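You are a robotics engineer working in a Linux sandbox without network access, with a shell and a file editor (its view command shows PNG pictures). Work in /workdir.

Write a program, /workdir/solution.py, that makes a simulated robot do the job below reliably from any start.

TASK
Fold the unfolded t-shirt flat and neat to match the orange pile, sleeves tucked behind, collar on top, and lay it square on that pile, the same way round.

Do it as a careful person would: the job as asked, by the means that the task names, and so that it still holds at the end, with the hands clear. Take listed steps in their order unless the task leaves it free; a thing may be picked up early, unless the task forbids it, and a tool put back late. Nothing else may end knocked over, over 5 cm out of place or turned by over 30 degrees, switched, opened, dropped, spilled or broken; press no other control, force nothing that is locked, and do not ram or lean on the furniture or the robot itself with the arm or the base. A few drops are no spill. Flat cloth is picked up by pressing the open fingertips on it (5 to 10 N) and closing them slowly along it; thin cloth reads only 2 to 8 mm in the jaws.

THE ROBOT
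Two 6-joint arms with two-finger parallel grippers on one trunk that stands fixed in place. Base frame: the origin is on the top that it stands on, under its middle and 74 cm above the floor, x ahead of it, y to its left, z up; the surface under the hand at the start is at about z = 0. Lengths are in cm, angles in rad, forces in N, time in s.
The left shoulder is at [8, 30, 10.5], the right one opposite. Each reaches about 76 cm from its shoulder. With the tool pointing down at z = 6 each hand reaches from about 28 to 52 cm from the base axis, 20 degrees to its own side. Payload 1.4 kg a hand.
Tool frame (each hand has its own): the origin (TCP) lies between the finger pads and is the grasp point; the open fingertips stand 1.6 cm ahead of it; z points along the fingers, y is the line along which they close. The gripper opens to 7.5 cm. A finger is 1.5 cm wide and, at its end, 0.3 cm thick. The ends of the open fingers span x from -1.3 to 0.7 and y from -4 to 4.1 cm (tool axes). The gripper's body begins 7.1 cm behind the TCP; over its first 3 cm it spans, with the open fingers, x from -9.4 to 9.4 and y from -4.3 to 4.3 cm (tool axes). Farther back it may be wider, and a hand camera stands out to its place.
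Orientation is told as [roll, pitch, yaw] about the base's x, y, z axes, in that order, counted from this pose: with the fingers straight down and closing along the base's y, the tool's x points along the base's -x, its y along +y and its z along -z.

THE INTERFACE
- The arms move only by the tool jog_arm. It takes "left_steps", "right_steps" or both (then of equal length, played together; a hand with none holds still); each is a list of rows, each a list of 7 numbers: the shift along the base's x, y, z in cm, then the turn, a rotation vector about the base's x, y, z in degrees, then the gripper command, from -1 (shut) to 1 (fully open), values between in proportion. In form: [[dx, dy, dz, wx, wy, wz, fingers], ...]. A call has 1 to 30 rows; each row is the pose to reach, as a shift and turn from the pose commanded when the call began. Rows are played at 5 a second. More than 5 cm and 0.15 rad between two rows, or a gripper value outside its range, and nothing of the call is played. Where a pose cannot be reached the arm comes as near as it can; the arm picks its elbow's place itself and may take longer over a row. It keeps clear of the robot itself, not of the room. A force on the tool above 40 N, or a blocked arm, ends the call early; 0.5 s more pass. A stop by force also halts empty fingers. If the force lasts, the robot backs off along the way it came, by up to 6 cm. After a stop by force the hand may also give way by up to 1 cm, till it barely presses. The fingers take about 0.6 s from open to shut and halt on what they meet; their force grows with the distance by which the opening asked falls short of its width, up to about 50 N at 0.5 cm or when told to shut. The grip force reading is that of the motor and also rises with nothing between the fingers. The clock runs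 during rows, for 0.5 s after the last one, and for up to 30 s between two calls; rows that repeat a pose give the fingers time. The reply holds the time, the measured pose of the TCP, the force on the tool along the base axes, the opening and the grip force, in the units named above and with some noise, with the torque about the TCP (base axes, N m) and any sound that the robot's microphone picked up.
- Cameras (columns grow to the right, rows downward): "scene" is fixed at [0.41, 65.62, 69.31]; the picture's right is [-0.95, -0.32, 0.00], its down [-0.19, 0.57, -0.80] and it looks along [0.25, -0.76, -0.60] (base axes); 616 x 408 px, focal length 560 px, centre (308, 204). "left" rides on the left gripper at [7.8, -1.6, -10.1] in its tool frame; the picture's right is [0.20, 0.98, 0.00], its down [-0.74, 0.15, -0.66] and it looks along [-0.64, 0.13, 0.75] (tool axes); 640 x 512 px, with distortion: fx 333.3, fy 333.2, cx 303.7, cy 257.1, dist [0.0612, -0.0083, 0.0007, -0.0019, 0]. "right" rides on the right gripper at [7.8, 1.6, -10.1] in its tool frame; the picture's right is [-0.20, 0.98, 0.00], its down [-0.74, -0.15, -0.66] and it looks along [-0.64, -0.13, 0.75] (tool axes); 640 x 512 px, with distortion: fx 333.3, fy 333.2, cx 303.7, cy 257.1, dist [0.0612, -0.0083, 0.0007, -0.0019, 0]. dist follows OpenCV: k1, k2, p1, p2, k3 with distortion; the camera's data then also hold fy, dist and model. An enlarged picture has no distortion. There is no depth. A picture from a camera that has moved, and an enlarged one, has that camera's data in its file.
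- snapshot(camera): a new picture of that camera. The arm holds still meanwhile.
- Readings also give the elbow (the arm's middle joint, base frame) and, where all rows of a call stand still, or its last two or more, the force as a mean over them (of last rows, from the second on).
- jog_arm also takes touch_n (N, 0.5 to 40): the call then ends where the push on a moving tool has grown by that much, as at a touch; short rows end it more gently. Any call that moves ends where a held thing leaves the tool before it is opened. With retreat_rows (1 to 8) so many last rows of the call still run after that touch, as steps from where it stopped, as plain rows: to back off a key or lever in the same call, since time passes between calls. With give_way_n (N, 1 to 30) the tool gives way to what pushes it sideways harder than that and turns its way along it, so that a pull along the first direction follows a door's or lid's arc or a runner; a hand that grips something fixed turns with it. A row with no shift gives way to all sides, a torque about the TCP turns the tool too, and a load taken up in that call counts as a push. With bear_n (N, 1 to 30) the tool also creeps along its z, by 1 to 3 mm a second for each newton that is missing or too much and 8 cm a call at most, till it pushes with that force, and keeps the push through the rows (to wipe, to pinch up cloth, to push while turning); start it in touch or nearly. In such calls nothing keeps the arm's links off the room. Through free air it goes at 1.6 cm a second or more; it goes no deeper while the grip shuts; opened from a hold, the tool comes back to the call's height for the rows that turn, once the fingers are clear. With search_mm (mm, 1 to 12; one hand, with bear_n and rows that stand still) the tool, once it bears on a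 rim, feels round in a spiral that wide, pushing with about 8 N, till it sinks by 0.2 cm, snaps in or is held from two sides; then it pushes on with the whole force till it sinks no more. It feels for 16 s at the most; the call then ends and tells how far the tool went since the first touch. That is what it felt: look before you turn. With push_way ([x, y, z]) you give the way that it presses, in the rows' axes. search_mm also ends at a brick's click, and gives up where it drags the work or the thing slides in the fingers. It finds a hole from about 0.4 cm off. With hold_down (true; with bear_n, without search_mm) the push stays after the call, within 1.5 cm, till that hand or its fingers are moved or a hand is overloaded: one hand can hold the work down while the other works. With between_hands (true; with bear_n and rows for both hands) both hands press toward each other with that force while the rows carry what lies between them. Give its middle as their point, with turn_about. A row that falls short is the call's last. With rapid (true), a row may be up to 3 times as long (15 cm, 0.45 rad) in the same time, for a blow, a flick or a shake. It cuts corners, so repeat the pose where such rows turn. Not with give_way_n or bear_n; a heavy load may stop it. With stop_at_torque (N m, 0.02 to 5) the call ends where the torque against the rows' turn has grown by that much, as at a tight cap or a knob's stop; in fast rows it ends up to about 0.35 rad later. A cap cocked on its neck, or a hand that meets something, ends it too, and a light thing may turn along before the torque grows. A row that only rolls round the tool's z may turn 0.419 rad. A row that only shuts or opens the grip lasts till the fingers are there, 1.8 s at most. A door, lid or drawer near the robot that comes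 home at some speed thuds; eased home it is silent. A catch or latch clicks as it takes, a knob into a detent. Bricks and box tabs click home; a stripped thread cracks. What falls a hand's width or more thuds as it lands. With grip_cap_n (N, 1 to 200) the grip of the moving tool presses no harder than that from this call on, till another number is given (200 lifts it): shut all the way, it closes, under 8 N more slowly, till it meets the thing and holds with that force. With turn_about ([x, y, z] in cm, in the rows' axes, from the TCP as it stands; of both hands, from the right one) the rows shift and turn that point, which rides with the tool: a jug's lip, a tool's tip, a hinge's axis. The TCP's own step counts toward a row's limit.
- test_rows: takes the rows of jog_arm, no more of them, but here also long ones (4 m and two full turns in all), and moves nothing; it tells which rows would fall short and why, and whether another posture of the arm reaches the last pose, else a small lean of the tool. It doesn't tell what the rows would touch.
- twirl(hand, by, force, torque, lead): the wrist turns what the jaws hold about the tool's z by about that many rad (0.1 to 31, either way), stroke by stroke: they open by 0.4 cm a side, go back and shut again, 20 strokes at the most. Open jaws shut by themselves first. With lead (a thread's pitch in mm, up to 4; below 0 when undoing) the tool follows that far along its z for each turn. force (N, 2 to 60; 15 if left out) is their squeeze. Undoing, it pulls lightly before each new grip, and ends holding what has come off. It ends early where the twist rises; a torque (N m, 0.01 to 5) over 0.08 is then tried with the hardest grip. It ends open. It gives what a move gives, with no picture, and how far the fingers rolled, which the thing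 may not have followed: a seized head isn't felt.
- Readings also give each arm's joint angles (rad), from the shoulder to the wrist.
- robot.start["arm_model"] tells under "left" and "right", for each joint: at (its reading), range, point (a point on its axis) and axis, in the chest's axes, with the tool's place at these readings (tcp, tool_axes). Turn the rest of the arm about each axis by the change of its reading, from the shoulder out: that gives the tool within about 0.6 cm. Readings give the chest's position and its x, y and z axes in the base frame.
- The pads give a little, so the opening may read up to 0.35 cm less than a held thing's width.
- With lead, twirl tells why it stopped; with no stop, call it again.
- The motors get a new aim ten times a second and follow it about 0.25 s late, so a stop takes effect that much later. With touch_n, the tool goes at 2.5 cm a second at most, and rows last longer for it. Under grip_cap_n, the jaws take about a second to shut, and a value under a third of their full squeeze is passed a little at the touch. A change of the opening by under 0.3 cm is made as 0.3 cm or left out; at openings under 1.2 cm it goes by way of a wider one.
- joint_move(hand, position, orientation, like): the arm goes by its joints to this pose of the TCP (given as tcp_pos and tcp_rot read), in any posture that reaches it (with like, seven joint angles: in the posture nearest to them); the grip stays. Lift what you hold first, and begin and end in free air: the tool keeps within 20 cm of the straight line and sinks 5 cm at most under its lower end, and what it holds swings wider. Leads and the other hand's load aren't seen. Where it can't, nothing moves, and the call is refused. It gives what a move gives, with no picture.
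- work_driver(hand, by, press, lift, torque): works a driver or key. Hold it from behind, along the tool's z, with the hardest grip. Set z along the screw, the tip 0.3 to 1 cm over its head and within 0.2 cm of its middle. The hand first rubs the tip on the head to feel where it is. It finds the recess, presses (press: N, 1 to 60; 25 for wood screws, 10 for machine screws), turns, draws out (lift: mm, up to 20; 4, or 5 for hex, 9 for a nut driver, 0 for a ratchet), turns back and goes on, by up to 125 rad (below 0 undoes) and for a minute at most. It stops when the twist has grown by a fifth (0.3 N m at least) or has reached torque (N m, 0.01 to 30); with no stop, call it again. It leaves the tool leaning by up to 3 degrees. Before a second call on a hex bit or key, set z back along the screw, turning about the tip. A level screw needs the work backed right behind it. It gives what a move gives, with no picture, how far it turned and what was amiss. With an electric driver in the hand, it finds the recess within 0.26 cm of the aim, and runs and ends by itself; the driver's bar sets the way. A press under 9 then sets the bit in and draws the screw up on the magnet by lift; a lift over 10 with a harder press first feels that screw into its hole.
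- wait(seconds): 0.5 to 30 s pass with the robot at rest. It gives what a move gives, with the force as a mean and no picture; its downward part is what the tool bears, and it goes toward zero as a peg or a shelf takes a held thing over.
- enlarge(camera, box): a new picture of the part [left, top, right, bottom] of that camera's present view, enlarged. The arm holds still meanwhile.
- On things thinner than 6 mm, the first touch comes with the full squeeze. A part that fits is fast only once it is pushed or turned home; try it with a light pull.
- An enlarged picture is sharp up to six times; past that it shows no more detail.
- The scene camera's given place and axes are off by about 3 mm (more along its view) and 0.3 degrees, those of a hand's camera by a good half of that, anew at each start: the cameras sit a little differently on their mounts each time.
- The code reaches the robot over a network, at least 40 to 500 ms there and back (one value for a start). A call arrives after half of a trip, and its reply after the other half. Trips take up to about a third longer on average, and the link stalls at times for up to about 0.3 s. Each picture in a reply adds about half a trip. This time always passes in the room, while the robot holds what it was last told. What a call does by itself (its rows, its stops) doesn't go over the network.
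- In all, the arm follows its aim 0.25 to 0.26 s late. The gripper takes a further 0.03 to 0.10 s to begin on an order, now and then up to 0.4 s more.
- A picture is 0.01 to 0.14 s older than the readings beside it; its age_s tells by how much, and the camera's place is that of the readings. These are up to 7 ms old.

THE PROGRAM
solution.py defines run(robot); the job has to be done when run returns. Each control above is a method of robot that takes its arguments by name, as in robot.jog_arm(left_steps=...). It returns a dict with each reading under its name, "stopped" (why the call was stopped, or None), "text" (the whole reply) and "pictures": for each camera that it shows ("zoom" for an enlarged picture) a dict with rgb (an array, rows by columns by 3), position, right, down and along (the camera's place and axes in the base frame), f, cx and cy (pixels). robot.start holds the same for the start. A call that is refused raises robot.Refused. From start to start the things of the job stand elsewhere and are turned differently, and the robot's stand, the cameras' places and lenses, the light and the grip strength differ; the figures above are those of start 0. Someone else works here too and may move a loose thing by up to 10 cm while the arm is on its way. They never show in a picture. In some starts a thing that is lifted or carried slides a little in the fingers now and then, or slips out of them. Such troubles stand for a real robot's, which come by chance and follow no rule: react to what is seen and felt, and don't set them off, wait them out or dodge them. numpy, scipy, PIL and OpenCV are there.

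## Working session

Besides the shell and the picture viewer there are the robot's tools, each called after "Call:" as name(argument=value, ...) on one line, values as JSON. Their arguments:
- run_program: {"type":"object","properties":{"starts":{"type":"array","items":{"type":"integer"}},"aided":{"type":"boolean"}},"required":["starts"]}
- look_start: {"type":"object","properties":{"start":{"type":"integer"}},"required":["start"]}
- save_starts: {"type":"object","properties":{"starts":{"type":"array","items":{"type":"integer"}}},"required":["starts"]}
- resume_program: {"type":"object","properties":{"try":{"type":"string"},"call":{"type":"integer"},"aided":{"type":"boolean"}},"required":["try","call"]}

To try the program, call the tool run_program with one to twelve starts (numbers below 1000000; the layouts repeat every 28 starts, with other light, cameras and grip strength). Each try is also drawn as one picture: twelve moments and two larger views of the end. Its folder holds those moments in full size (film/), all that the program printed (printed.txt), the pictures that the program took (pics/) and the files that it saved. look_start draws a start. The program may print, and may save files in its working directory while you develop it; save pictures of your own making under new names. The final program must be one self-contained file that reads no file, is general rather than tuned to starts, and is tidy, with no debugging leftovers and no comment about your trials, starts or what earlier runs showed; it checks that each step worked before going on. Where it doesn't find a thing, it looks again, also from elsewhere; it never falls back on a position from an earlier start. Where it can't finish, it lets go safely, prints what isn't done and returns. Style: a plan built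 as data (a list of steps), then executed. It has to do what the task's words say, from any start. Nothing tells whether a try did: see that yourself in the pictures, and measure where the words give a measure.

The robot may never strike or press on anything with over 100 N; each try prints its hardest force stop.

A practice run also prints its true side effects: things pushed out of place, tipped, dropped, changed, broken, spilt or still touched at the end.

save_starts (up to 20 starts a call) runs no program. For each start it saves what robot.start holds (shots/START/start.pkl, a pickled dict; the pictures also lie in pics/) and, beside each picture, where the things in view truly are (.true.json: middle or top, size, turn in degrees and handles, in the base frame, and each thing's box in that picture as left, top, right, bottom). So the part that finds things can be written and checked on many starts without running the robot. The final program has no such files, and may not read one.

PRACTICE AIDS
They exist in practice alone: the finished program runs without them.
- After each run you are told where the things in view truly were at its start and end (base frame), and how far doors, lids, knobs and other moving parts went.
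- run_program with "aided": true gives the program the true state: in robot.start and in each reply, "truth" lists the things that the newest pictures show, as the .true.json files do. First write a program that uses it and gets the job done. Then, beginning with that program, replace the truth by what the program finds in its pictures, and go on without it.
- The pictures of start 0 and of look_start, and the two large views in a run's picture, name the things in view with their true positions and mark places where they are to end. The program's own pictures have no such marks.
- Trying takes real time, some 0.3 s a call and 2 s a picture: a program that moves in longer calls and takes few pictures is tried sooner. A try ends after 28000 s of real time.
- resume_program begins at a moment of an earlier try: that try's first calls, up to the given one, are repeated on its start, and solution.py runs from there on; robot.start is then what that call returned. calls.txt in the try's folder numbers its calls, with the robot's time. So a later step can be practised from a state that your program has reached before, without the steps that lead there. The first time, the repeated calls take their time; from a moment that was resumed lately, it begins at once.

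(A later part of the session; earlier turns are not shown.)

```bash
cd /workdir; ls src runs | head -120; cat mk.sh; cat src/a_kin.py
```

```text
runs:
002_start1
004_start0
005_start27
006_start27
007_start27
008_start27
009_start27
010_start27
011_start1
011_start17
011_start9
012_start18
012_start2
012_start27
013_start27
014_start27
015_start27
016_start27
017_start27
018_start27
019_start27
020_start27
021_start27
022_start27
023_start27
024_start27
025_start27
026_start27
027_start27
028_start27
029_start27
030_start27
031_start27
032_start27
033_start27
034_start27
035_start27
036_start27
037_start0
037_start1
037_start10
037_start11
037_start2
037_start3
037_start4
037_start5
037_start6
037_start7
037_start8
037_start9
038_start27
039_start27
040_start27

src:
a_kin.py
b_arms.py
c_view.py
x_dev.py
#!/bin/bash
# usage: mk.sh < experiment.py
cd /workdir; cat src/[a-w]_*.py src/x_dev.py - > solution.py
"""Folds the crumpled t-shirt and lays it on the orange pile."""
from functools import cached_property

import cv2
import numpy as np
from scipy.ndimage import binary_fill_holes, map_coordinates
from scipy.optimize import least_squares
from scipy.spatial import cKDTree
from scipy.spatial.transform import Rotation as Rot


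class Trouble(Exception):
    """A step did not work."""


def unit(deg):
    return np.array([np.cos(np.radians(deg)), np.sin(np.radians(deg))])


def bearing(v):
    return float(np.degrees(np.arctan2(v[1], v[0])))


def wrap(deg, period=360.0):
    return (deg + period / 2) % period - period / 2


def length(v):
    return np.linalg.norm(v, axis=-1)


def at(xy, z):
    return np.array([xy[0], xy[1], z], float)


def spun(points, deg):
    c, s = unit(deg)
    return np.asarray(points, float) @ np.array([[c, s], [-s, c]])


def axes(close, point=(0.0, 0.0, -1.0)):
    """Tool axes with the fingers along `point`, closing as nearly as may be along the bearing `close`."""
    z = np.asarray(point, float) / length(point)
    y = at(unit(close), 0)
    y = y - z * (y @ z)
    y /= length(y)
    return np.c_[np.cross(y, z), y, z]


def turned(R, about, deg):
    return Rot.from_rotvec(np.asarray(about, float) * deg, degrees=True).as_matrix() @ R


# ------------------------------------------------------------------------------------------------ the arms

LEFT, RIGHT = "left", "right"
HANDS = (LEFT, RIGHT)
OTHER = {LEFT: RIGHT, RIGHT: LEFT}
SIDE = {LEFT: 1.0, RIGHT: -1.0}
FOOT = {h: np.array([6.0, 30.0 * SIDE[h], 10.5]) for h in HANDS}
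UP = np.array([0.0, 0.0, 1.0])
DOWN = np.diag([-1.0, 1.0, -1.0])
LINKS, CRANK = np.array([26.4, 25.22, 7.4]), 0.24
TIP = np.array([4.4, 0.0, 18.23])           # the finger tips from the wrist, in tool axes
TIP_AHEAD = 1.6                             # the finger tips from the TCP
Q_LO = np.array([-2.55, -1.53, 0.04, -1.53, -1.53, -2.05])
Q_HI = np.array([2.55, 2.05, 3.05, 1.53, 1.53, 2.05])
# Balls (x, y, z, radius) that fill the left hand, from the finger tips in tool axes; the right one is its mirror image.
HAND_BALLS = np.array([[-4.4, 0, -18.2, 3.6], [-4.4, 0, -13.5, 3.4], [-7.5, 3, -9.5, 2.6], [-7.5, -3, -9.5, 2.6],
                       [-2, 3, -9.2, 2.6], [-2, -3, -9.2, 2.6], [4, -0.8, -12.2, 1.6], [8.5, -1.7, -12.3, 2.1],
                       [-1.2, 0, -5.0, 1.8]])
RADII = np.r_[4.5, 4.0, 4.0, 5.0, 5.0, 4.0, 4.0, 4.0, 3.9, HAND_BALLS[:, 3]]


def wrist_axes(W):
    """Tool axes in the arm's own plane for rows of (pitch, roll, spin)."""
    return Rot.from_euler("YXZ", W).as_matrix() @ DOWN


class Arm:
    """One arm's kinematics. `error` holds by how much its six joints are misread, and a last shift of the hand."""

    def __init__(self, h):
        self.h, self.foot, self.error = h, FOOT[h], np.zeros(9)

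    def chain(self, Q):
        """Shoulder, elbow and both wrist joints; the slopes of the links; the turn of the arm's plane."""
        slope = np.c_[Q[:, 1], Q[:, 1] + Q[:, 2] - CRANK, Q[:, 1:4].sum(1)]
        plane = Rot.from_euler("z", Q[:, :1]).as_matrix()
        out = plane[:, None, :, 0]
        limbs = (np.sin(slope)[..., None] * out + np.cos(slope)[..., None] * UP) * LINKS[:, None]
        return self.foot + np.cumsum(np.concatenate([2 * out, limbs], 1), 1), slope, plane

    def pose(self, Q, error=None):
        """The true finger tips and tool axes for joint readings, or for rows of readings or of errors."""
        error = self.error if error is None else error
        true = Q + error[..., :6]
        rows = np.atleast_2d(true)
        joints, slope, plane = self.chain(rows)
        R = plane @ wrist_axes(np.c_[slope[:, 2] - np.pi, rows[:, 4:]])
        tip = joints[:, 3] + R @ TIP + (plane @ error[..., 6:, None])[..., 0]
        return (tip, R) if true.ndim == 2 else (tip[0], R[0])

    def read_pose(self, Q):
        return self.pose(Q, np.zeros(9))

    def balls(self, Q):
        """The middles of balls that fill the arm and its hand, for rows of joint readings."""
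        Q = np.atleast_2d(Q)
        joints, slope, plane = self.chain(Q + self.error[:6])
        shoulder, elbow, fore, wrist = joints.transpose(1, 0, 2)
        toward = lambda angle: np.sin(angle)[:, None] * plane[:, :, 0] + np.cos(angle)[:, None] * UP
        crank = elbow + 6.0 * toward(slope[:, 1] - 1.33)
        arm = [shoulder, (2 * shoulder + elbow) / 3, (shoulder + 2 * elbow) / 3, elbow, (2 * crank + elbow) / 3,
               (2 * crank + fore) / 3, (crank + 2 * fore) / 3, fore, wrist + 6.0 * toward(slope[:, 2] - np.pi / 2)]
        tip, R = self.pose(Q)
        hand = tip[:, None] + (HAND_BALLS[:, :3] * [1, SIDE[self.h], 1]) @ R.transpose(0, 2, 1)
        return np.concatenate([np.stack(arm, 1), hand], 1)

    def joints_for(self, tip, W):
        """Joint readings that put the finger tips at `tip` for rows of wrist angles, and by how much they fall short."""
        offset = wrist_axes(W) @ TIP + self.error[6:]
        d = tip - self.foot
        far = np.hypot(d[0], d[1])
        aside = np.arcsin(np.clip(offset[:, 1] / far, -1, 1))
        last = W[:, 0] + np.pi
        r = far * np.cos(aside) - offset[:, 0] - 2.0 - LINKS[2] * np.sin(last)
        z = d[2] - offset[:, 2] - LINKS[2] * np.cos(last)
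        c = np.clip((r * r + z * z - LINKS[0] ** 2 - LINKS[1] ** 2) / (2 * LINKS[0] * LINKS[1]), -1, 1)
        bend = np.arccos(c)
        lift = np.arctan2(r, z) - np.arctan2(LINKS[1] * np.sin(bend), LINKS[0] + LINKS[1] * c)
        Q = np.c_[np.arctan2(d[1], d[0]) - aside, lift, bend + CRANK, last - lift - bend - CRANK, W[:, 1:]]
        short = np.maximum(0, np.hypot(r, z) + 0.6 - LINKS[0] - LINKS[1]) + np.maximum(0, np.abs(offset[:, 1]) + 1 - far)
        return Q - self.error[:6], short
```

```bash
cd /workdir; cat src/b_arms.py
```

```text
class Arms:
    """Plans and plays the moves of both arms, clear of each other and of the room."""

    def __init__(self, robot):
        self.robot, self.last = robot, robot.start
        self.arm = {h: Arm(h) for h in HANDS}
        self.gap = {h: 7.5 for h in HANDS}
        self.walls = (70.0, -44.0)           # largest x, smallest y
        self.room = None                     # distance to the nearest thing that stands on the table, at given points
        self.rng = np.random.default_rng(0)

    def joints(self, h):
        j = self.last[h + "_joint angles"]
        return np.array([-SIDE[h] * j[0], j[1], j[3], j[4], SIDE[h] * (j[5] - np.pi / 2), SIDE[h] * j[6]])

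    def pose(self, h):
        return self.arm[h].pose(self.joints(h))

    def tip(self, h):
        return self.pose(h)[0]

    def balls(self, h, q=None):
        return self.arm[h].balls(self.joints(h) if q is None else q)[0]

    def holds(self, h):
        return self.gap[h] == 0 and self.last[h + "_finger_gap"] > 0.1

    def crowding(self, balls, others):
        """By how many cm, summed, each row of balls comes too near the room or the other arm."""
        x, y, z = balls[:, 1:].transpose(2, 0, 1)
        r = RADII[1:]
        short = np.maximum(0, r + 1.2 - z) + np.maximum(0, x + r + 1 - self.walls[0])
        short += np.maximum(0, self.walls[1] + r + 1 - y) + np.maximum(0, r + 7 - np.hypot(np.maximum(x, 0), y))
        if self.room:
            short += np.maximum(0, r + 0.8 - np.hypot(self.room(balls[:, 1:, :2]), np.maximum(0, z - TUB_HEIGHT)))
        own = length(balls[:, 9:, None] - balls[:, None, :3]) - RADII[9:, None] - RADII[:3]
        apart = length(balls[:, 3:, None] - others[3:]) - RADII[3:, None] - RADII[3:]
        return short.sum(1) + np.maximum(0, 1.0 - own.min((1, 2))) + 2 * np.maximum(0, 3.0 - apart.min((1, 2)))

    def solve(self, h, tip, want, others=None, near=None, level=False, stiff=(1.0, 1.0)):
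        """Joint angles that bring the finger tips to `tip` with axes like `want`; also their cost and their fault."""
        arm, others = self.arm[h], self.balls(OTHER[h]) if others is None else others
        if near is None:
            best = Rot.from_matrix(turned(want, UP, -bearing(tip - arm.foot)) @ DOWN).as_euler("YXZ")
        else:
            true = near + arm.error[:6]
            best = np.r_[true[1:4].sum() - np.pi, true[4:]]
        for spread in (0.6, 0.4, 0.2, 0.1, 0.04, 0.015) if near is None else (0.2, 0.1, 0.04, 0.015):
            W = best + np.r_[np.zeros((1, 3)), self.rng.standard_normal((140, 3)) * spread]
            W[:, 1:] = np.clip(W[:, 1:] - arm.error[4:6], Q_LO[4:] + 0.04, Q_HI[4:] - 0.04) + arm.error[4:6]
            Q, fault = arm.joints_for(tip, W)
            fault += 20 * np.maximum(0, np.maximum(Q_LO + 0.04 - Q, Q - Q_HI + 0.04)).sum(1)
            fault += self.crowding(arm.balls(Q), others)
            R = arm.pose(Q)[1]
            cost = fault + stiff[0] * (1 - R[:, :, 2] @ want[:, 2]) + stiff[1] * (1 - R[:, :, 1] @ want[:, 1])
            if level:
                cost += 60 * R[:, 2, 1] ** 2
            if near is not None:
                cost += 0.1 * ((Q - near) ** 2).sum(1)
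            i = int(np.argmin(cost))
            best = W[i]
        return np.clip(Q[i], Q_LO + 0.02, Q_HI - 0.02), cost[i], fault[i]

    def jog(self, rows, **options):
        steps = {h + "_steps": np.array(r, float).tolist() for h, r in rows.items()}
        self.last = self.robot.jog_arm(**steps, **options)

    def rows(self, h, Q):
        """Rows for jog_arm from where the hand is through the joint angles Q, each within the allowed step."""
        tip0, R0 = self.arm[h].read_pose(self.joints(h))
        shift, turn, rows = np.zeros(3), Rot.identity(), []
        for tip, R in zip(*self.arm[h].read_pose(Q)):
            step = tip - tip0 - TIP_AHEAD * (R[:, 2] - R0[:, 2]) - shift
            shift = shift + step * min(1, 4.9 / max(length(step), 1e-9))
            step = (Rot.from_matrix(R @ R0.T) * turn.inv()).as_rotvec()
            turn = Rot.from_rotvec(step * min(1, 0.148 / max(length(step), 1e-9))) * turn
            rows.append([*shift, *turn.as_rotvec(degrees=True), self.gap[h] / 3.75 - 1])
        return rows

    def play(self, paths, speed, hold=0, **options):
        """Moves through rows of joint angles, cut into even steps, at `speed` cm/s at most. False if it was stopped."""
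        ways = {h: np.vstack([self.joints(h), Q]) for h, Q in paths.items()}
        n = len(next(iter(ways.values())))
        along = lambda Q, t: np.stack([np.interp(t, np.arange(n), q) for q in Q.T], 1)
        fine = np.linspace(0, n - 1, 12 * (n - 1) + 1)
        need = np.full(len(fine) - 1, 1e-6)
        for h, Q in ways.items():
            tip, R = self.arm[h].pose(along(Q, fine))
            turn = Rot.from_matrix(R[1:] @ R[:-1].transpose(0, 2, 1)).magnitude()
            need = np.maximum(need, np.maximum(length(np.diff(tip, axis=0)) * 5 / speed, turn / 0.135))
        clock = np.r_[0, np.cumsum(need)]
        times = np.interp(np.linspace(0, clock[-1], int(np.ceil(clock[-1])) + 1)[1:], clock, fine)
        times = np.r_[times, times[-1:].repeat(hold)]
        for part in np.array_split(times, int(np.ceil(len(times) / 30))):
            self.jog({h: self.rows(h, along(Q, part)) for h, Q in ways.items()}, **options)
            if self.last["stopped"]:
                return False
        return True

    def route(self, keys, start=None, stiff=(1.0, 1.0)):
        """Joint angles along straight lines through keys {hand: (tip, axes)}, and the worst fault on the way."""
        q = {h: self.joints(h) for h in HANDS} | (start or {})
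        was = {h: self.arm[h].pose(q[h]) for h in keys[0]}
        paths, worst = {h: [] for h in was}, 0.0
        for key in keys:
            spin = {h: Rot.from_matrix(key[h][1] @ was[h][1].T).as_rotvec() for h in was}
            n = int(max(max(length(key[h][0] - was[h][0]) / 6, length(spin[h]) / 0.4) for h in was)) + 1
            for t in np.arange(1, n + 1) / n:
                for h, (tip, R) in was.items():
                    want = Rot.from_rotvec(spin[h] * t).as_matrix() @ R
                    q[h], _, fault = self.solve(h, tip + t * (key[h][0] - tip), want,
                                                self.balls(OTHER[h], q[OTHER[h]]), q[h], stiff=stiff)
                    paths[h].append(q[h])
                worst = max(worst, fault)
            was = key
        return paths, worst

    def carry(self, keys, speed=15.0, hold=0, stiff=(1.0, 1.0), **options):
        paths, worst = self.route(keys, stiff=stiff)
        if worst > 4.0:
            raise Trouble("a move would not keep clear")
        if not self.play(paths, speed, hold, **options):
            raise Trouble("a move was stopped: " + str(self.last["stopped"]))

    def reach(self, h, goal, speed=24.0, hold=0):
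        """Goes by the joints through free air, by way of one more posture where the direct way is not clear."""
        arm, start, others = self.arm[h], self.joints(h), self.balls(OTHER[h])
        ends = arm.pose(np.array([start, goal]))[0]
        t = np.linspace(0, 1, 9)[1:, None]
        vias = np.r_[np.zeros((1, 6)), self.rng.standard_normal((150, 6)) * [0.4, 0.4, 0.4, 0.4, 0.2, 0.1]]
        vias = np.clip((start + goal) / 2 + vias, Q_LO + 0.04, Q_HI - 0.04)
        costs = []
        for via in vias:
            Q = np.r_[start + t * (via - start), via + t * (goal - via)]
            tips = arm.pose(Q)[0]
            floor = np.minimum((ends[:, 2] - 1 + 0.7 * length(tips[:, None, :2] - ends[:, :2])).min(1), TRAVEL_HEIGHT)
            fault = (self.crowding(arm.balls(Q), others) + np.maximum(0, floor - tips[:, 2])).sum()
            costs.append(fault + 3 * (length(via - start) + length(goal - via)))
            if fault == 0 and len(costs) == 1:
                break
        if not self.play({h: [vias[int(np.argmin(costs))], goal]}, speed, hold):
            raise Trouble("the arm was stopped on its way")

    def go(self, h, tip, close, point=(0.0, 0.0, -1.0), hold=0):
        options = [self.solve(h, np.asarray(tip, float), axes(c, point)) for c in (close, close + 180)]
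        self.reach(h, min(options, key=lambda o: o[1])[0], hold=hold)

    def open(self, hands, gap=3.0):
        self.gap.update({h: gap for h in hands})
        self.jog({h: [[0, 0, 0, 0, 0, 0, gap / 3.75 - 1]] for h in hands})

    def shift(self, hands, by, speed=15.0):
        self.carry([{h: (self.tip(h) + by, self.pose(h)[1]) for h in hands}], speed)

    def let_go(self, hands, up=9.0, gap=3.0):
        self.open(hands, gap)
        self.shift(hands, UP * up, 20.0)

    def grasp_plan(self, h, tip, close, others=None, turn=0.0):
        """Cost, fault and posture of the best pinch that closes along `close` and may then turn by `turn` degrees."""
        options = []
        for c in (close, close + 180):
            q, cost, fault = self.solve(h, tip, axes(c), others, level=True)
            options.append((cost + max(0, abs(q[5] + np.radians(turn)) - 1.7), fault, q))
        return min(options, key=lambda o: o[0])

    def hover(self, h, q, gap, height=7.0):
        """Brings the open hand down from above to the posture q."""
        tip, R = self.arm[h].pose(q)
        self.gap[h] = gap
        self.reach(h, self.solve(h, tip + UP * height, R, near=q)[0])
        self.play({h: [q]}, 12.0, hold=1)

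    def pinch(self, h, xy, close, gap=3.5, z=0.0, turn=0.0):
        """Pinches cloth that lies at xy, pressing on it as the fingers shut."""
        for wider in (0.0, 0.8, 1.6):
            _, fault, q = self.grasp_plan(h, at(xy, z + 1.2), close, turn=turn)
            if fault > 1.5:
                raise Trouble("the place to pinch is out of reach")
            self.hover(h, q, gap + wider, 3.0 if wider else 7.0)
            self.press_and_shut(h)
            if self.holds(h):
                return
        raise Trouble("the pinch caught nothing")

    def press_and_shut(self, h, force=7.0):
        steps = [1.0] * 5 + [0.75, 0.5, 0.0]
        self.jog({h: [[0, 0, 0, 0, 0, 0, self.gap[h] * s / 3.75 - 1] for s in steps]}, bear_n=force, push_way=[0, 0, -1])
        self.gap[h] = 0


TUB_HEIGHT = 7.0
TRAVEL_HEIGHT = 12.0
```

```bash
cd /workdir; cat src/c_view.py; cat src/x_dev.py
```

```text
# ------------------------------------------------------------------------------------------------ pictures

CAMERA_AT = np.array([7.8, -1.6, -11.7])    # the left hand's camera from the finger tips, and its right, down and along
CAMERA_AXES = np.array([[0.202, 0.979, 0.0], [-0.738, 0.152, -0.657], [-0.643, 0.133, 0.754]])
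CELL, MAP_LO, MAP_SHAPE = 0.2, np.array([-8.0, -66.0]), (410, 850)
GRID = MAP_LO + CELL * np.stack(np.indices(MAP_SHAPE), -1)


def sample(image, xy, order=1):
    """Values of a map of the table at places in cm."""
    return map_coordinates(image, np.moveaxis((xy - MAP_LO) / CELL, -1, 0), order=order, mode="nearest")


def blur(image, cm):
    return cv2.GaussianBlur(image.astype(np.float32), (0, 0), cm / CELL)


def depth(mask):
    """How far each cell lies inside the mask, in cm."""
    return cv2.distanceTransform(mask.astype(np.uint8), cv2.DIST_L2, 5) * CELL


def grown(mask, cm):
    return depth(~mask) <= cm if cm > 0 else depth(mask) > -cm


def blobs(mask, least):
    """The connected parts of a mask with at least that many square cm, largest first."""
    _, labels, stats, _ = cv2.connectedComponentsWithStats(mask.astype(np.uint8))
    order = 1 + np.argsort(-stats[1:, 4])
    return [labels == i for i in order if stats[i, 4] * CELL ** 2 >= least]


class Picture:
    """A picture, its colours sorted into table, orange cloth and the rest, and the place of its camera."""

    def __init__(self, data, arm=None, q=None):
        self.data, self.arm, self.q = data, arm, q
        self.rgb = cv2.GaussianBlur(data["rgb"].astype(np.float32), (0, 0), 0.8) + 2
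        red, yellow = (np.log(self.rgb[..., i] / self.rgb[..., i + 1]) for i in (0, 1))
        light = self.rgb[..., 0]
        woody = (np.abs(red - 0.22) < 0.14) & (np.abs(yellow - 0.37) < 0.13) & (light > 70)
        hue = [np.median(c[woody]) for c in (red, yellow, light)] if woody.sum() > 3000 else (0.22, 0.36, 160.0)
        self.wood = (np.abs(red - hue[0]) < 0.09) & (np.abs(yellow - hue[1] - 0.03) < 0.12) & (light > 0.5 * hue[2])
        self.orange = np.clip(0.5 + (red - hue[0] - 0.2) / 0.4, 0, 1) * (yellow > 0.12 + 0.3 * red) * (light > 35)
        self.dark = (light < 0.5 * hue[2]) & (self.orange < 0.5)
        self.light = np.log(self.rgb.mean(2))
        self.place(arm.error if arm else np.zeros(6))

    def placings(self, errors):
        """The camera's place and axes for rows of errors: of the arm that carries it, or else of its mount."""
        eye, read = self.data["position"], np.array([self.data[k] for k in ("right", "down", "along")])
        if not self.arm:
            return eye + errors[:, 3:], read @ Rot.from_rotvec(errors[:, :3]).as_matrix()
        tip, R = self.arm.read_pose(self.q)
        tips, turn = self.arm.pose(self.q, errors)
        return tips + turn @ (R.T @ (eye - tip)), read @ R @ turn.transpose(0, 2, 1)

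    def place(self, error):
        self.error = error
        self.eye, self.axes = (a[0] for a in self.placings(error[None]))

    def rays(self, xy):
        return (np.c_[xy, np.zeros(len(xy))] - self.eye) @ self.axes.T

    def landings(self, rays, errors):
        """Where rays of the camera meet the table, for each row of errors."""
        eye, frame = self.placings(errors)
        d = rays @ frame
        return eye[:, None, :2] - d[..., :2] * eye[:, None, 2:] / np.minimum(d[..., 2:], -1)

    def pixels(self, points):
        d = (points - self.eye).astype(np.float32) @ self.axes.T.astype(np.float32)
        x, y = (d[..., i] / np.maximum(d[..., 2], 1e-2) for i in (0, 1))
        k1, k2, p1, p2, _ = map(float, self.data.get("dist", np.zeros(5)))
        r = np.minimum(x * x + y * y, 3)
        s = 1 + r * (k1 + k2 * r)
        u = self.data["cx"] + self.data["f"] * (x * s + 2 * p1 * x * y + p2 * (r + 2 * x * x))
        v = self.data["cy"] + self.data.get("fy", self.data["f"]) * (y * s + 2 * p2 * x * y + p1 * (r + 2 * y * y))
        return np.where(r < 3, u, -9).astype(np.float32), np.where(r < 3, v, -9).astype(np.float32)

    def from_above(self, *layers, z=0.0):
        """The layers as maps of the level plane at height z."""
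        u, v = self.pixels(np.dstack([GRID, np.full(MAP_SHAPE, z)]))
        return [cv2.remap(layer.astype(np.float32), u, v, cv2.INTER_LINEAR) for layer in layers]

    def grain(self):
        """The grain of the wood as a map, and where it shows."""
        light, wood = self.from_above(self.light, self.wood)
        wood = grown(wood > 0.9, -0.6) & (length(GRID - self.eye[:2]) < 2.2 * self.eye[2])
        fine, broad = (blur(light * wood, cm) / (blur(wood, cm) + 1e-6) for cm in (0.2, 0.9))
        wood = grown(wood, -0.5)
        return np.clip(fine - broad, -0.06, 0.06) * wood, wood

    @cached_property
    def spots(self):
        """Rays to spots of bare table, in no order, and the grain there."""
        grain, wood = self.grain()
        some = np.random.default_rng(0).permutation(np.count_nonzero(wood))[::5]
        return self.rays(GRID[wood][some]), grain[wood][some]


class Grain:
    """A map of the table's grain. Laying a hand's pictures onto it tells where that hand truly is."""

    def __init__(self, pictures):
        self.total, self.count = np.zeros(MAP_SHAPE, np.float32), np.zeros(MAP_SHAPE, np.float32)
        self.rng = np.random.default_rng(1)
        for picture in pictures:
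            self.add(picture)

    def add(self, picture):
        grain, wood = picture.grain()
        self.total += grain
        self.count += wood
        self.mean, self.known = self.total / np.maximum(self.count, 1), np.minimum(self.count, 1)

    def overlap(self, picture):
        rays, grain = picture.spots
        inside = sample(self.known, picture.landings(rays, picture.error[None])[0], 0) > 0
        return rays[inside], grain[inside]

    def fit(self, pictures, around, spread, tries):
        """The error of the arm, within `spread` of `around`, that lays the pictures best; also how well."""
        spots = [(p, *self.overlap(p)) for p in pictures]
        spots = [s for s in spots if len(s[1]) > 500]
        if not spots:
            return around, 0.0

        def compare(x, n, order=1):
            n //= len(spots)
            places = np.concatenate([p.landings(rays[:n], around + x @ spread) for p, rays, _ in spots], 1)
            seen = np.concatenate([grain[:n] for _, _, grain in spots])
            return sample(self.mean, places, order), seen * sample(self.known, places, order)

        def likeness(x, n, order=1):
            a, b = compare(x, n, order)
            return (a * b).sum(1) / np.sqrt((a * a).sum(1) * (b * b).sum(1) + 1e-9)

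        def misfit(x):
            return np.c_[np.subtract(*compare(x, 3000)) / 0.04, x]

        guesses = np.r_[np.zeros((1, 9)), self.rng.standard_normal((tries, 9))]
        rough = np.concatenate([likeness(g, 700, 0) for g in np.array_split(guesses, 1 + tries // 500)])
        fits = np.array([descend(misfit, g) for g in guesses[np.argsort(-rough)[:1 + tries // 500]]])
        scores = likeness(fits, 3000)
        return around + fits[np.argmax(scores)] @ spread, float(scores.max())

    def align(self, picture, wide=1.0):
        """Corrects the place of one picture; False if it does not lie well on the map."""
        picture.place(picture.arm.error)
        error, score = self.fit([picture], picture.arm.error, POSTURE_ERROR * wide, int(300 * wide ** 2))
        if score > 0.8:
            picture.place(error)
        return score > 0.8


POSTURE_ERROR = np.diag([0.004, 0.004, 0.005, 0.008, 0.008, 0.008, 0.25, 0.25, 0.25])
MOUNT_ERROR = np.array([0.005, 0.005, 0.005, 0.4, 0.4, 0.4])


def descend(misfit, x, rounds=8):
    """Least squares by Gauss-Newton steps; `misfit` takes rows of unknowns."""
    for _ in range(rounds):
        r = misfit(x + np.r_[np.zeros((1, len(x))), 0.02 * np.eye(len(x))])
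        J = (r[1:] - r[0]) / 0.02
        x = x - np.linalg.solve(J @ J.T, J @ r[0])
    return x


def arm_error_spread(arm):
    """How the errors of an arm are spread: several degrees at the wrist, but under a cm at the finger tips."""
    q, sizes = np.array([0, 0.6, 1.3, 1.24, 0, 0]), np.r_[np.radians([1.2, 1.4, 1.4, 3.0, 2.4, 3.2]), 0.2, 0.2, 0.2]
    moves = (arm.pose(q, np.diag(sizes) * 0.01)[0] - arm.read_pose(q)[0]) / 0.01 / [1.0, 0.6, 0.6]
    return np.linalg.cholesky(np.linalg.inv(np.eye(9) + moves @ moves.T)).T * sizes


def calibrate(arms, scenes, pictures):
    """Finds the errors of both arms and of the scene camera from pictures of the table. Returns the grain's map."""
    spread, grain = arm_error_spread(arms[0]), Grain(scenes)
    for arm in arms:
        arm.error = grain.fit([p for p in pictures if p.arm is arm], np.zeros(9), spread, 8000)[0]
    for wide in (2.0, 1.5, 1.0):
        ties = [(p, grain.overlap(p)[0][:40]) for p in pictures if grain.align(p, wide)]
        if min(sum(p.arm is arm for p, _ in ties) for arm in arms) < 2:
            raise Trouble("the hands' pictures do not match the scene camera's")
        ties = [(p, rays, scenes[0].rays(p.landings(rays, p.error[None])[0])) for p, rays in ties]

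        def misfit(x):
            apart = [p.landings(rays, x[:, 6:15] @ spread if p.arm is arms[0] else x[:, 15:] @ spread)
                     - scenes[0].landings(seen, x[:, :6] * MOUNT_ERROR) for p, rays, seen in ties]
            apart = [d.reshape(len(x), -1) / max(0.5, 1.6 * np.sqrt(np.mean(d[0] ** 2))) for d in apart]
            return np.concatenate(apart + [x], 1)

        x = descend(misfit, np.zeros(24))
        arms[0].error, arms[1].error = x[6:15] @ spread, x[15:] @ spread
        for scene in scenes:
            scene.place(x[:6] * MOUNT_ERROR)
        grain = Grain(scenes)
    for picture in sorted(pictures, key=lambda p: -len(grain.overlap(p)[0])):
        if grain.align(picture) or len(grain.overlap(picture)[0]) <= 500:
            grain.add(picture)
    return grain


def view_posture(arms, h, centre, half, side=None):
    """A posture from which the hand's camera sees an upright box on the table, as steeply as may be."""
    arm, others, mirror = arms.arm[h], arms.balls(OTHER[h]), np.array([1, SIDE[h], 1])
    ring = np.array([(1, 0), (-1, 0), (0, 1), (0, -1), (0.85, 0.85), (-0.85, 0.85), (0.85, -0.85), (-0.85, -0.85)])
    points = np.c_[centre + ring * half, np.zeros(8)]
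    found = []
    for sign in (1, 0, -1) if side is None else (side,):
        mean = np.array([np.radians(bearing(centre - arm.foot[:2])), 0, 1.3, 1.4, -0.4 * sign, 1.5 * sign])
        spread = np.array([0.5, 0.3, 0.4, 0.2, 0.4, 0.4])
        for _ in range(12):
            Q = np.clip(mean + spread * arms.rng.standard_normal((300, 6)), Q_LO + 0.08, Q_HI - 0.08)
            Q[:, 1] = np.maximum(Q[:, 1], -0.35)
            tip, R = arm.pose(Q)
            eye = tip + R @ (CAMERA_AT * mirror)
            d = (points - eye[:, None]) @ R @ (CAMERA_AXES * mirror).T
            u, v = (d[..., :2] / np.maximum(d[..., 2:], 1)).transpose(2, 0, 1)
            outside = np.maximum(0, np.maximum(np.abs(u) - 0.84, np.maximum(-0.72 - v, v + 0.2))).sum(1)
            cost = 40 * outside + 30 * length(eye[:, :2] - centre) / np.maximum(eye[:, 2], 1) + 0.1 * eye[:, 2]
            cost += 5 * (np.maximum(0, 18 - tip[:, 2]) + arms.crowding(arm.balls(Q), others))
            cost += 0.5 * length(Q - arms.joints(h))
            order = np.argsort(cost)[:25]
            mean, spread = Q[order].mean(0), Q[order].std(0) * 1.3 + 1e-3
        found.append((cost[order[0]], Q[order[0]]))
    return min(found, key=lambda f: f[0])[1]

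import time, pickle
def log(*a):
    with open('log.txt','a') as f: print(*a,file=f)
_jog=Arms.jog
def jog(self,rows,**o):
    t=time.time();t0=self.last['time'];aim={h:np.array(self.last[h+'_tcp_pos'])+r[-1][:3] for h,r in rows.items()}
    _jog(self,rows,**o)
    for h in rows: log(f"t={self.last['time']} real {time.time()-t:.0f}/{self.last['time']-t0:.1f}",h[0],'tip',self.tip(h).round(1),'err',(self.last[h+'_tcp_pos']-aim[h]).round(1),'q',self.joints(h).round(2),'F',self.last[h+'_force'],'gap',self.last[h+'_finger_gap'],self.last[h+'_grip_force'])
    extra=[l for l in self.last['text'].split('\n') if not l.startswith(('left_','right_','time','chest','left joints','right joints','hardest','stops so'))]
    if extra: log('   >>',extra)
Arms.jog=jog
L_,R_=HANDS
A=lambda *v:np.array(v,float)
CAL27={'left':[-0.0984, 0.0075, 0.0357, -0.9811, -0.7126, 0.4358],'right':[0.0514, -0.0281, 0.0107, -0.6237, 0.1369, -1.0893]}
def resumed(robot,cal=CAL27):
    a=Arms(robot);a.last=robot.wait(seconds=0.5)
    a.gap={h:(0 if a.last[h+'_finger_gap']<1.2 else a.last[h+'_finger_gap']) for h in HANDS}
    for h in HANDS: a.arm[h].twist,a.arm[h].shift=np.array(cal[h][:3]),np.array(cal[h][3:])
    return a
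def truth(a,c='scene'):
    r=a.robot.snapshot(camera=c)
    for t in r.get('truth',[]):
        if t['name']=='orange t-shirt':
            log('   shirt',{k:t[k] for k in ('own_corners','neck','lies_open','top_z')});return t
def zoom(a,box=(290,0,470,170)): a.robot.enlarge(camera='scene',box=list(box))
NTOP=[0]
def overhead(a,c,half=(16,20),h=L_):
    a.gap[h]=7.5;a.reach(h,view_posture(a,h,A(*c),A(*half)),hold=2)
    p=Picture(a.robot.snapshot(camera=h)['pictures'][h],a.arm[h],a.joints(h))
    im=p.from_above(p.data['rgb'],z=.5)[0];NTOP[0]+=1
    cv2.imwrite(f'top{NTOP[0]}.png',np.uint8(im[::-1,::-1,::-1][:,100:600]))
def pair_plan(a,pts,close,keys_of=None,z=1.2):
    best=None;far=np.full((len(RADII),3),500.)
    for cr in (0,180):
        for cl in (0,180):
            q={};oth=far;cost=0
            for h,c in ((R_,cr),(L_,cl),(R_,cr),(L_,cl)):
                q[h],k,f=a.solve(h,at(pts[h],z),axes(close[h]+c),oth,level=True);oth=a.balls(h,q[h]);cost=cost*0+k if h==R_ else cost+k
            w=0
            if keys_of: w=a.route(keys_of({h:a.arm[h].pose(q[h]) for h in HANDS}),start=q)[1]
            log('  plan',cr,cl,round(cost,2),round(w,2),{h:q[h].round(1) for h in q})
            if best is None or cost+w<best[0]: best=(cost+w,q)
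    return best[1]
def pinch_at(a,h,q,gap):
    for wider in (0,.8,1.6):
        a.hover(h,q,gap+wider,3. if wider else 6.);a.press_and_shut(h)
        if a.holds(h): return
    raise Trouble('miss')
```

```bash
cd /workdir; cat /tmp/c7.py; echo ------; cat /tmp/c1.py; echo ------; cat /tmp/e1.py; echo -----; cat dev/sv.py dev/lib.py dev/fake.py
```

```text
src=open('/tmp/c4.py').read();src=src[:src.index('for M in')].replace('a.pose(q,False)','a.read_pose(q)').replace('a.pose(q+e*v,False)','a.read_pose(q+e*v)')
src=src.replace("    return C\n","""    C['baseR']=np.array([toerr(a,q,a.foot+rv(v*e)@(t0-a.foot),rv(v*e)@R0) for v in I[:2]]).T/e,d([.5]*2)
    C['L']=np.array([toerr(a,q,t0+e*(J[i+1]-J[i])/length(J[i+1]-J[i]),R0) for i in range(3)]+[toerr(a,q,t0+e*R0[:,2],R0)]).T/e,np.array([.3]*4)
    side=np.r_[unit(np.degrees(q[0])+90),0]
    C['X']=np.array([toerr(a,q,J[i]+rv(w*e)@(t0-J[i]),rv(w*e)@R0) for i in range(3) for w in ((J[i+1]-J[i])/length(J[i+1]-J[i]),np.cross(side,(J[i+1]-J[i])/length(J[i+1]-J[i])))]).T/e,d([.4]*6)
    C['K']=C['J'][0]*(q-[0,.6,1.3,1.2,0,0]),np.array([.01]*6)
    C['Sin']=np.c_[C['J'][0]*np.sin(q),C['J'][0]*np.cos(q)],d([.5]*12)
    return C
""")
exec(src)
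from scipy.linalg import block_diag
for M in (['J'],['J','S'],['J','baseS'],['J','baseS','baseR'],['J','baseS','S'],['J','L'],['J','L','baseS'],['J','X'],['J','K'],['J','K','baseS'],['J','Sin'],['J','G'],['J','G','K'],['J','G','baseS'],['J','L','X','baseS','baseR'],['J','L','X','baseS','baseR','G'],['J','L','X','baseS','baseR','G','K','S']):
    M=M+['cam'];R=[];ev=0;X=[]
    for s in range(12):
        V=[D[s,h] for h in HANDS]
        A_=block_diag(*[np.vstack([np.hstack([C[m][0]*C[m][1] for m in M])/N[:,None] for C,y in v]) for v in V])
        A_=np.c_[A_,np.vstack([C['world'][0]*C['world'][1]/N[:,None] for v in V for C,y in v])];b=np.concatenate([y/N for v in V for C,y in v])
        H=A_.T@A_+np.eye(A_.shape[1]);x=np.linalg.solve(H,A_.T@b);r=b-A_@x;R.append(r.reshape(-1,6)*N*U)
        ev+=r@r+x@x+np.linalg.slogdet(H)[1];X.append(x)
    R=np.vstack(R);X=np.array(X);n=(X.shape[1]-6)//2;Y=np.r_[X[:,:n],X[:,n:2*n]]
    print(M[:-1],round(ev),np.sqrt((R**2).mean(0)),'rms',np.sqrt((Y**2).mean(0))[6:].round(1),np.sqrt((X[:,-6:]**2).mean(0)).round(1))
------
import sys;sys.path.insert(0,'/workdir/dev')
from lib import *
import time
np.set_printoptions(suppress=True,linewidth=200,precision=1)
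U=np.r_[[57.3]*6,1,1,1];OUT={}
for s in map(int,sys.argv[1:]):
    L=survey(s);arm={h:Arm(h) for h in HANDS};t=time.time()
    S=[Picture(e['pic']) for e in L if e['kind']=='scene']
    P=[Picture(e['pic'],arm[e['kind']],e['q'][e['kind']]) for e in L if e['kind'] in HANDS]
    G=calibrate([arm[h] for h in HANDS],S,P)
    for h in HANDS:
        a=arm[h];g=[p for p in P if p.arm is a and p.error is not a.error]
        T=np.array([[0,.2,2,1,0,0],[0,1.1,.5,1.3,0,0]])
        r=np.array([a.pose(p.q,p.error)[0]-a.pose(p.q)[0] for p in g])
        print(s,h,a.error*U,len(g),'res',np.sqrt((r**2).mean(0)).round(2).tolist(),'tip',(a.pose(T)[0]-a.read_pose(T)[0]).ravel(),S[0].error/MOUNT_ERROR,round(time.time()-t),flush=True)
    pickle.dump((arm,S,P,G),open(f'/tmp/sv{s}.pkl','wb'))
------
def run(robot):
    a=resumed(robot)
    C=A(24.3,27.5);u=unit(-5);v=unit(85);W=7.0
    pts={L_:C+v*W,R_:C-v*W}
    def keys_of(now):
        K=[]
        for s,z in ((3,6),(7,13),(11,18.5),(17,17),(23,12),(27.5,6.5),(29,3.5)):
            K.append({h:(at(C+u*s+SIDE[h]*v*(W+.5),z),now[h][1]) for h in HANDS})
        return K
    q=pair_plan(a,pts,{L_:CL,R_:CL},keys_of)
    pinch_at(a,R_,q[R_],3.2);pinch_at(a,L_,q[L_],3.2)
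    K=keys_of({h:a.pose(h) for h in HANDS});truth(a,L_);truth(a,R_)
    for k in (K[:3],K[3:5],K[5:]): a.carry(k,speed=10);zoom(a)
    a.let_go(HANDS,gap=3.5)
    a.go(R_,[38,-20,24],110,(.6,.2,-.7))
    overhead(a,(44,25))
    a.go(L_,[30,62,22],140,(.3,.4,-.8));zoom(a);truth(a)
-----
import pickle,cv2,numpy as np
def survey(s,run='037'):
    L=pickle.load(open(f'/workdir/runs/{run}_start{s}/survey.pkl','rb'))
    for e in L: e['pic']['rgb']=cv2.imdecode(e['pic'].pop('png'),1)
    return L
def sheet(ims,cols,w,out='/tmp/m.png',rgb=True,labels=None):
    h=max(int(i.shape[0]*w/i.shape[1]) for i in ims)
    rows=(len(ims)+cols-1)//cols;M=np.zeros((rows*h,cols*w,3),np.uint8)
    for k,i in enumerate(ims):
        if i.ndim==2: i=np.dstack([i]*3)
        r=cv2.resize(np.ascontiguousarray(i),(w,int(i.shape[0]*w/i.shape[1])),interpolation=cv2.INTER_AREA)
        if rgb: r=np.ascontiguousarray(r[:,:,::-1])
        cv2.putText(r,str(labels[k] if labels else k),(2,14),0,.5,(0,255,255))
        M[k//cols*h:k//cols*h+r.shape[0],k%cols*w:k%cols*w+w]=r
    cv2.imwrite(out,M)
import sys,glob;sys.path.insert(0,'/workdir/dev')
from sv import *
exec(''.join(open(f).read() for f in sorted(glob.glob('/workdir/src/[a-w]_*.py'))))
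def show(im,box=None):
    im=im[::-1,::-1]
    if box is not None:
        x0,x1,y0,y1=box;H,W=MAP_SHAPE
        im=im[H-int((x1-MAP_LO[0])/CELL):H-int((x0-MAP_LO[0])/CELL),W-int((y1-MAP_LO[1])/CELL):W-int((y0-MAP_LO[1])/CELL)]
    return np.ascontiguousarray(np.clip(im,0,255).astype(np.uint8))
def px(P): return np.int32(np.round(((np.asarray(P)-MAP_LO)/CELL)[...,::-1]))
# kinematic stand-in for dry runs
import sys,numpy as np,os,pickle
sys.path.insert(0,'/workdir');os.makedirs('/tmp/fake',exist_ok=True);os.chdir('/tmp/fake');open('log.txt','w').close()
import solution as S
from solution import *
class Fake:
    class Refused(Exception):pass
    def __init__(s,q=None):
        s.t=0;s.arm={h:Arm(h) for h in HANDS};s.q=q or {h:np.array([0,.435,1.265,1.447,0,0]) for h in HANDS};s.q={LEFT:np.array([.9,.3,1,1.3,0,0]),RIGHT:np.array([.3,.2,1,1.3,0,0])};s.g={h:7.5 for h in HANDS}
        s.pics=pickle.load(open('/workdir/shots/0/start.pkl','rb'))['pictures'];s.start=s.r()
    def r(s):
        d={'time':round(s.t,1),'stopped':None,'text':'time','pictures':dict(s.pics,zoom=s.pics['scene'])}
        for h,q in s.q.items():
            tip,R=s.arm[h].pose(q,False);S_=SIDE[h]
            d.update({h+'_tcp_pos':tip-1.6*R[:,2],h+'_joint angles':[-S_*q[0],q[1],0,q[2],q[3],S_*q[4]+np.pi/2,S_*q[5]],h+'_finger_gap':max(.3,s.g[h]),h+'_force':0,h+'_grip_force':0})
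        return d
    def jog_arm(s,**k):
        for h in HANDS:
            if h+'_steps' in k:
                n=len(k[h+'_steps']);assert n<=30
                tip,R=s.arm[h].pose(s.q[h],False);p=tip-1.6*R[:,2]
                for r in np.array(k[h+'_steps']):
                    Rw=Rot.from_rotvec(r[3:6],degrees=True).as_matrix()@R;tw=p+r[:3]+1.6*Rw[:,2]
                    def f(q):
                        t,RR=s.arm[h].pose(q,False);return np.r_[t-tw,20*Rot.from_matrix(RR@Rw.T).as_rotvec()]
                    o=least_squares(f,np.clip(s.q[h],Q_LO+1e-4,Q_HI-1e-4),bounds=(Q_LO,Q_HI),xtol=1e-4,ftol=1e-4);s.q[h]=o.x
                    if o.cost>.1: log('   FAKE short',o.cost)
                s.g[h]=(r[6]+1)*3.75
        s.t+=n*.2+.5
        return s.r()
    def wait(s,**k):return s.r()
    snapshot=enlarge=wait
if __name__=='__main__':
    import time;t=time.time()
    try: run(Fake())
    finally: print(open('log.txt').read(),time.time()-t)
```

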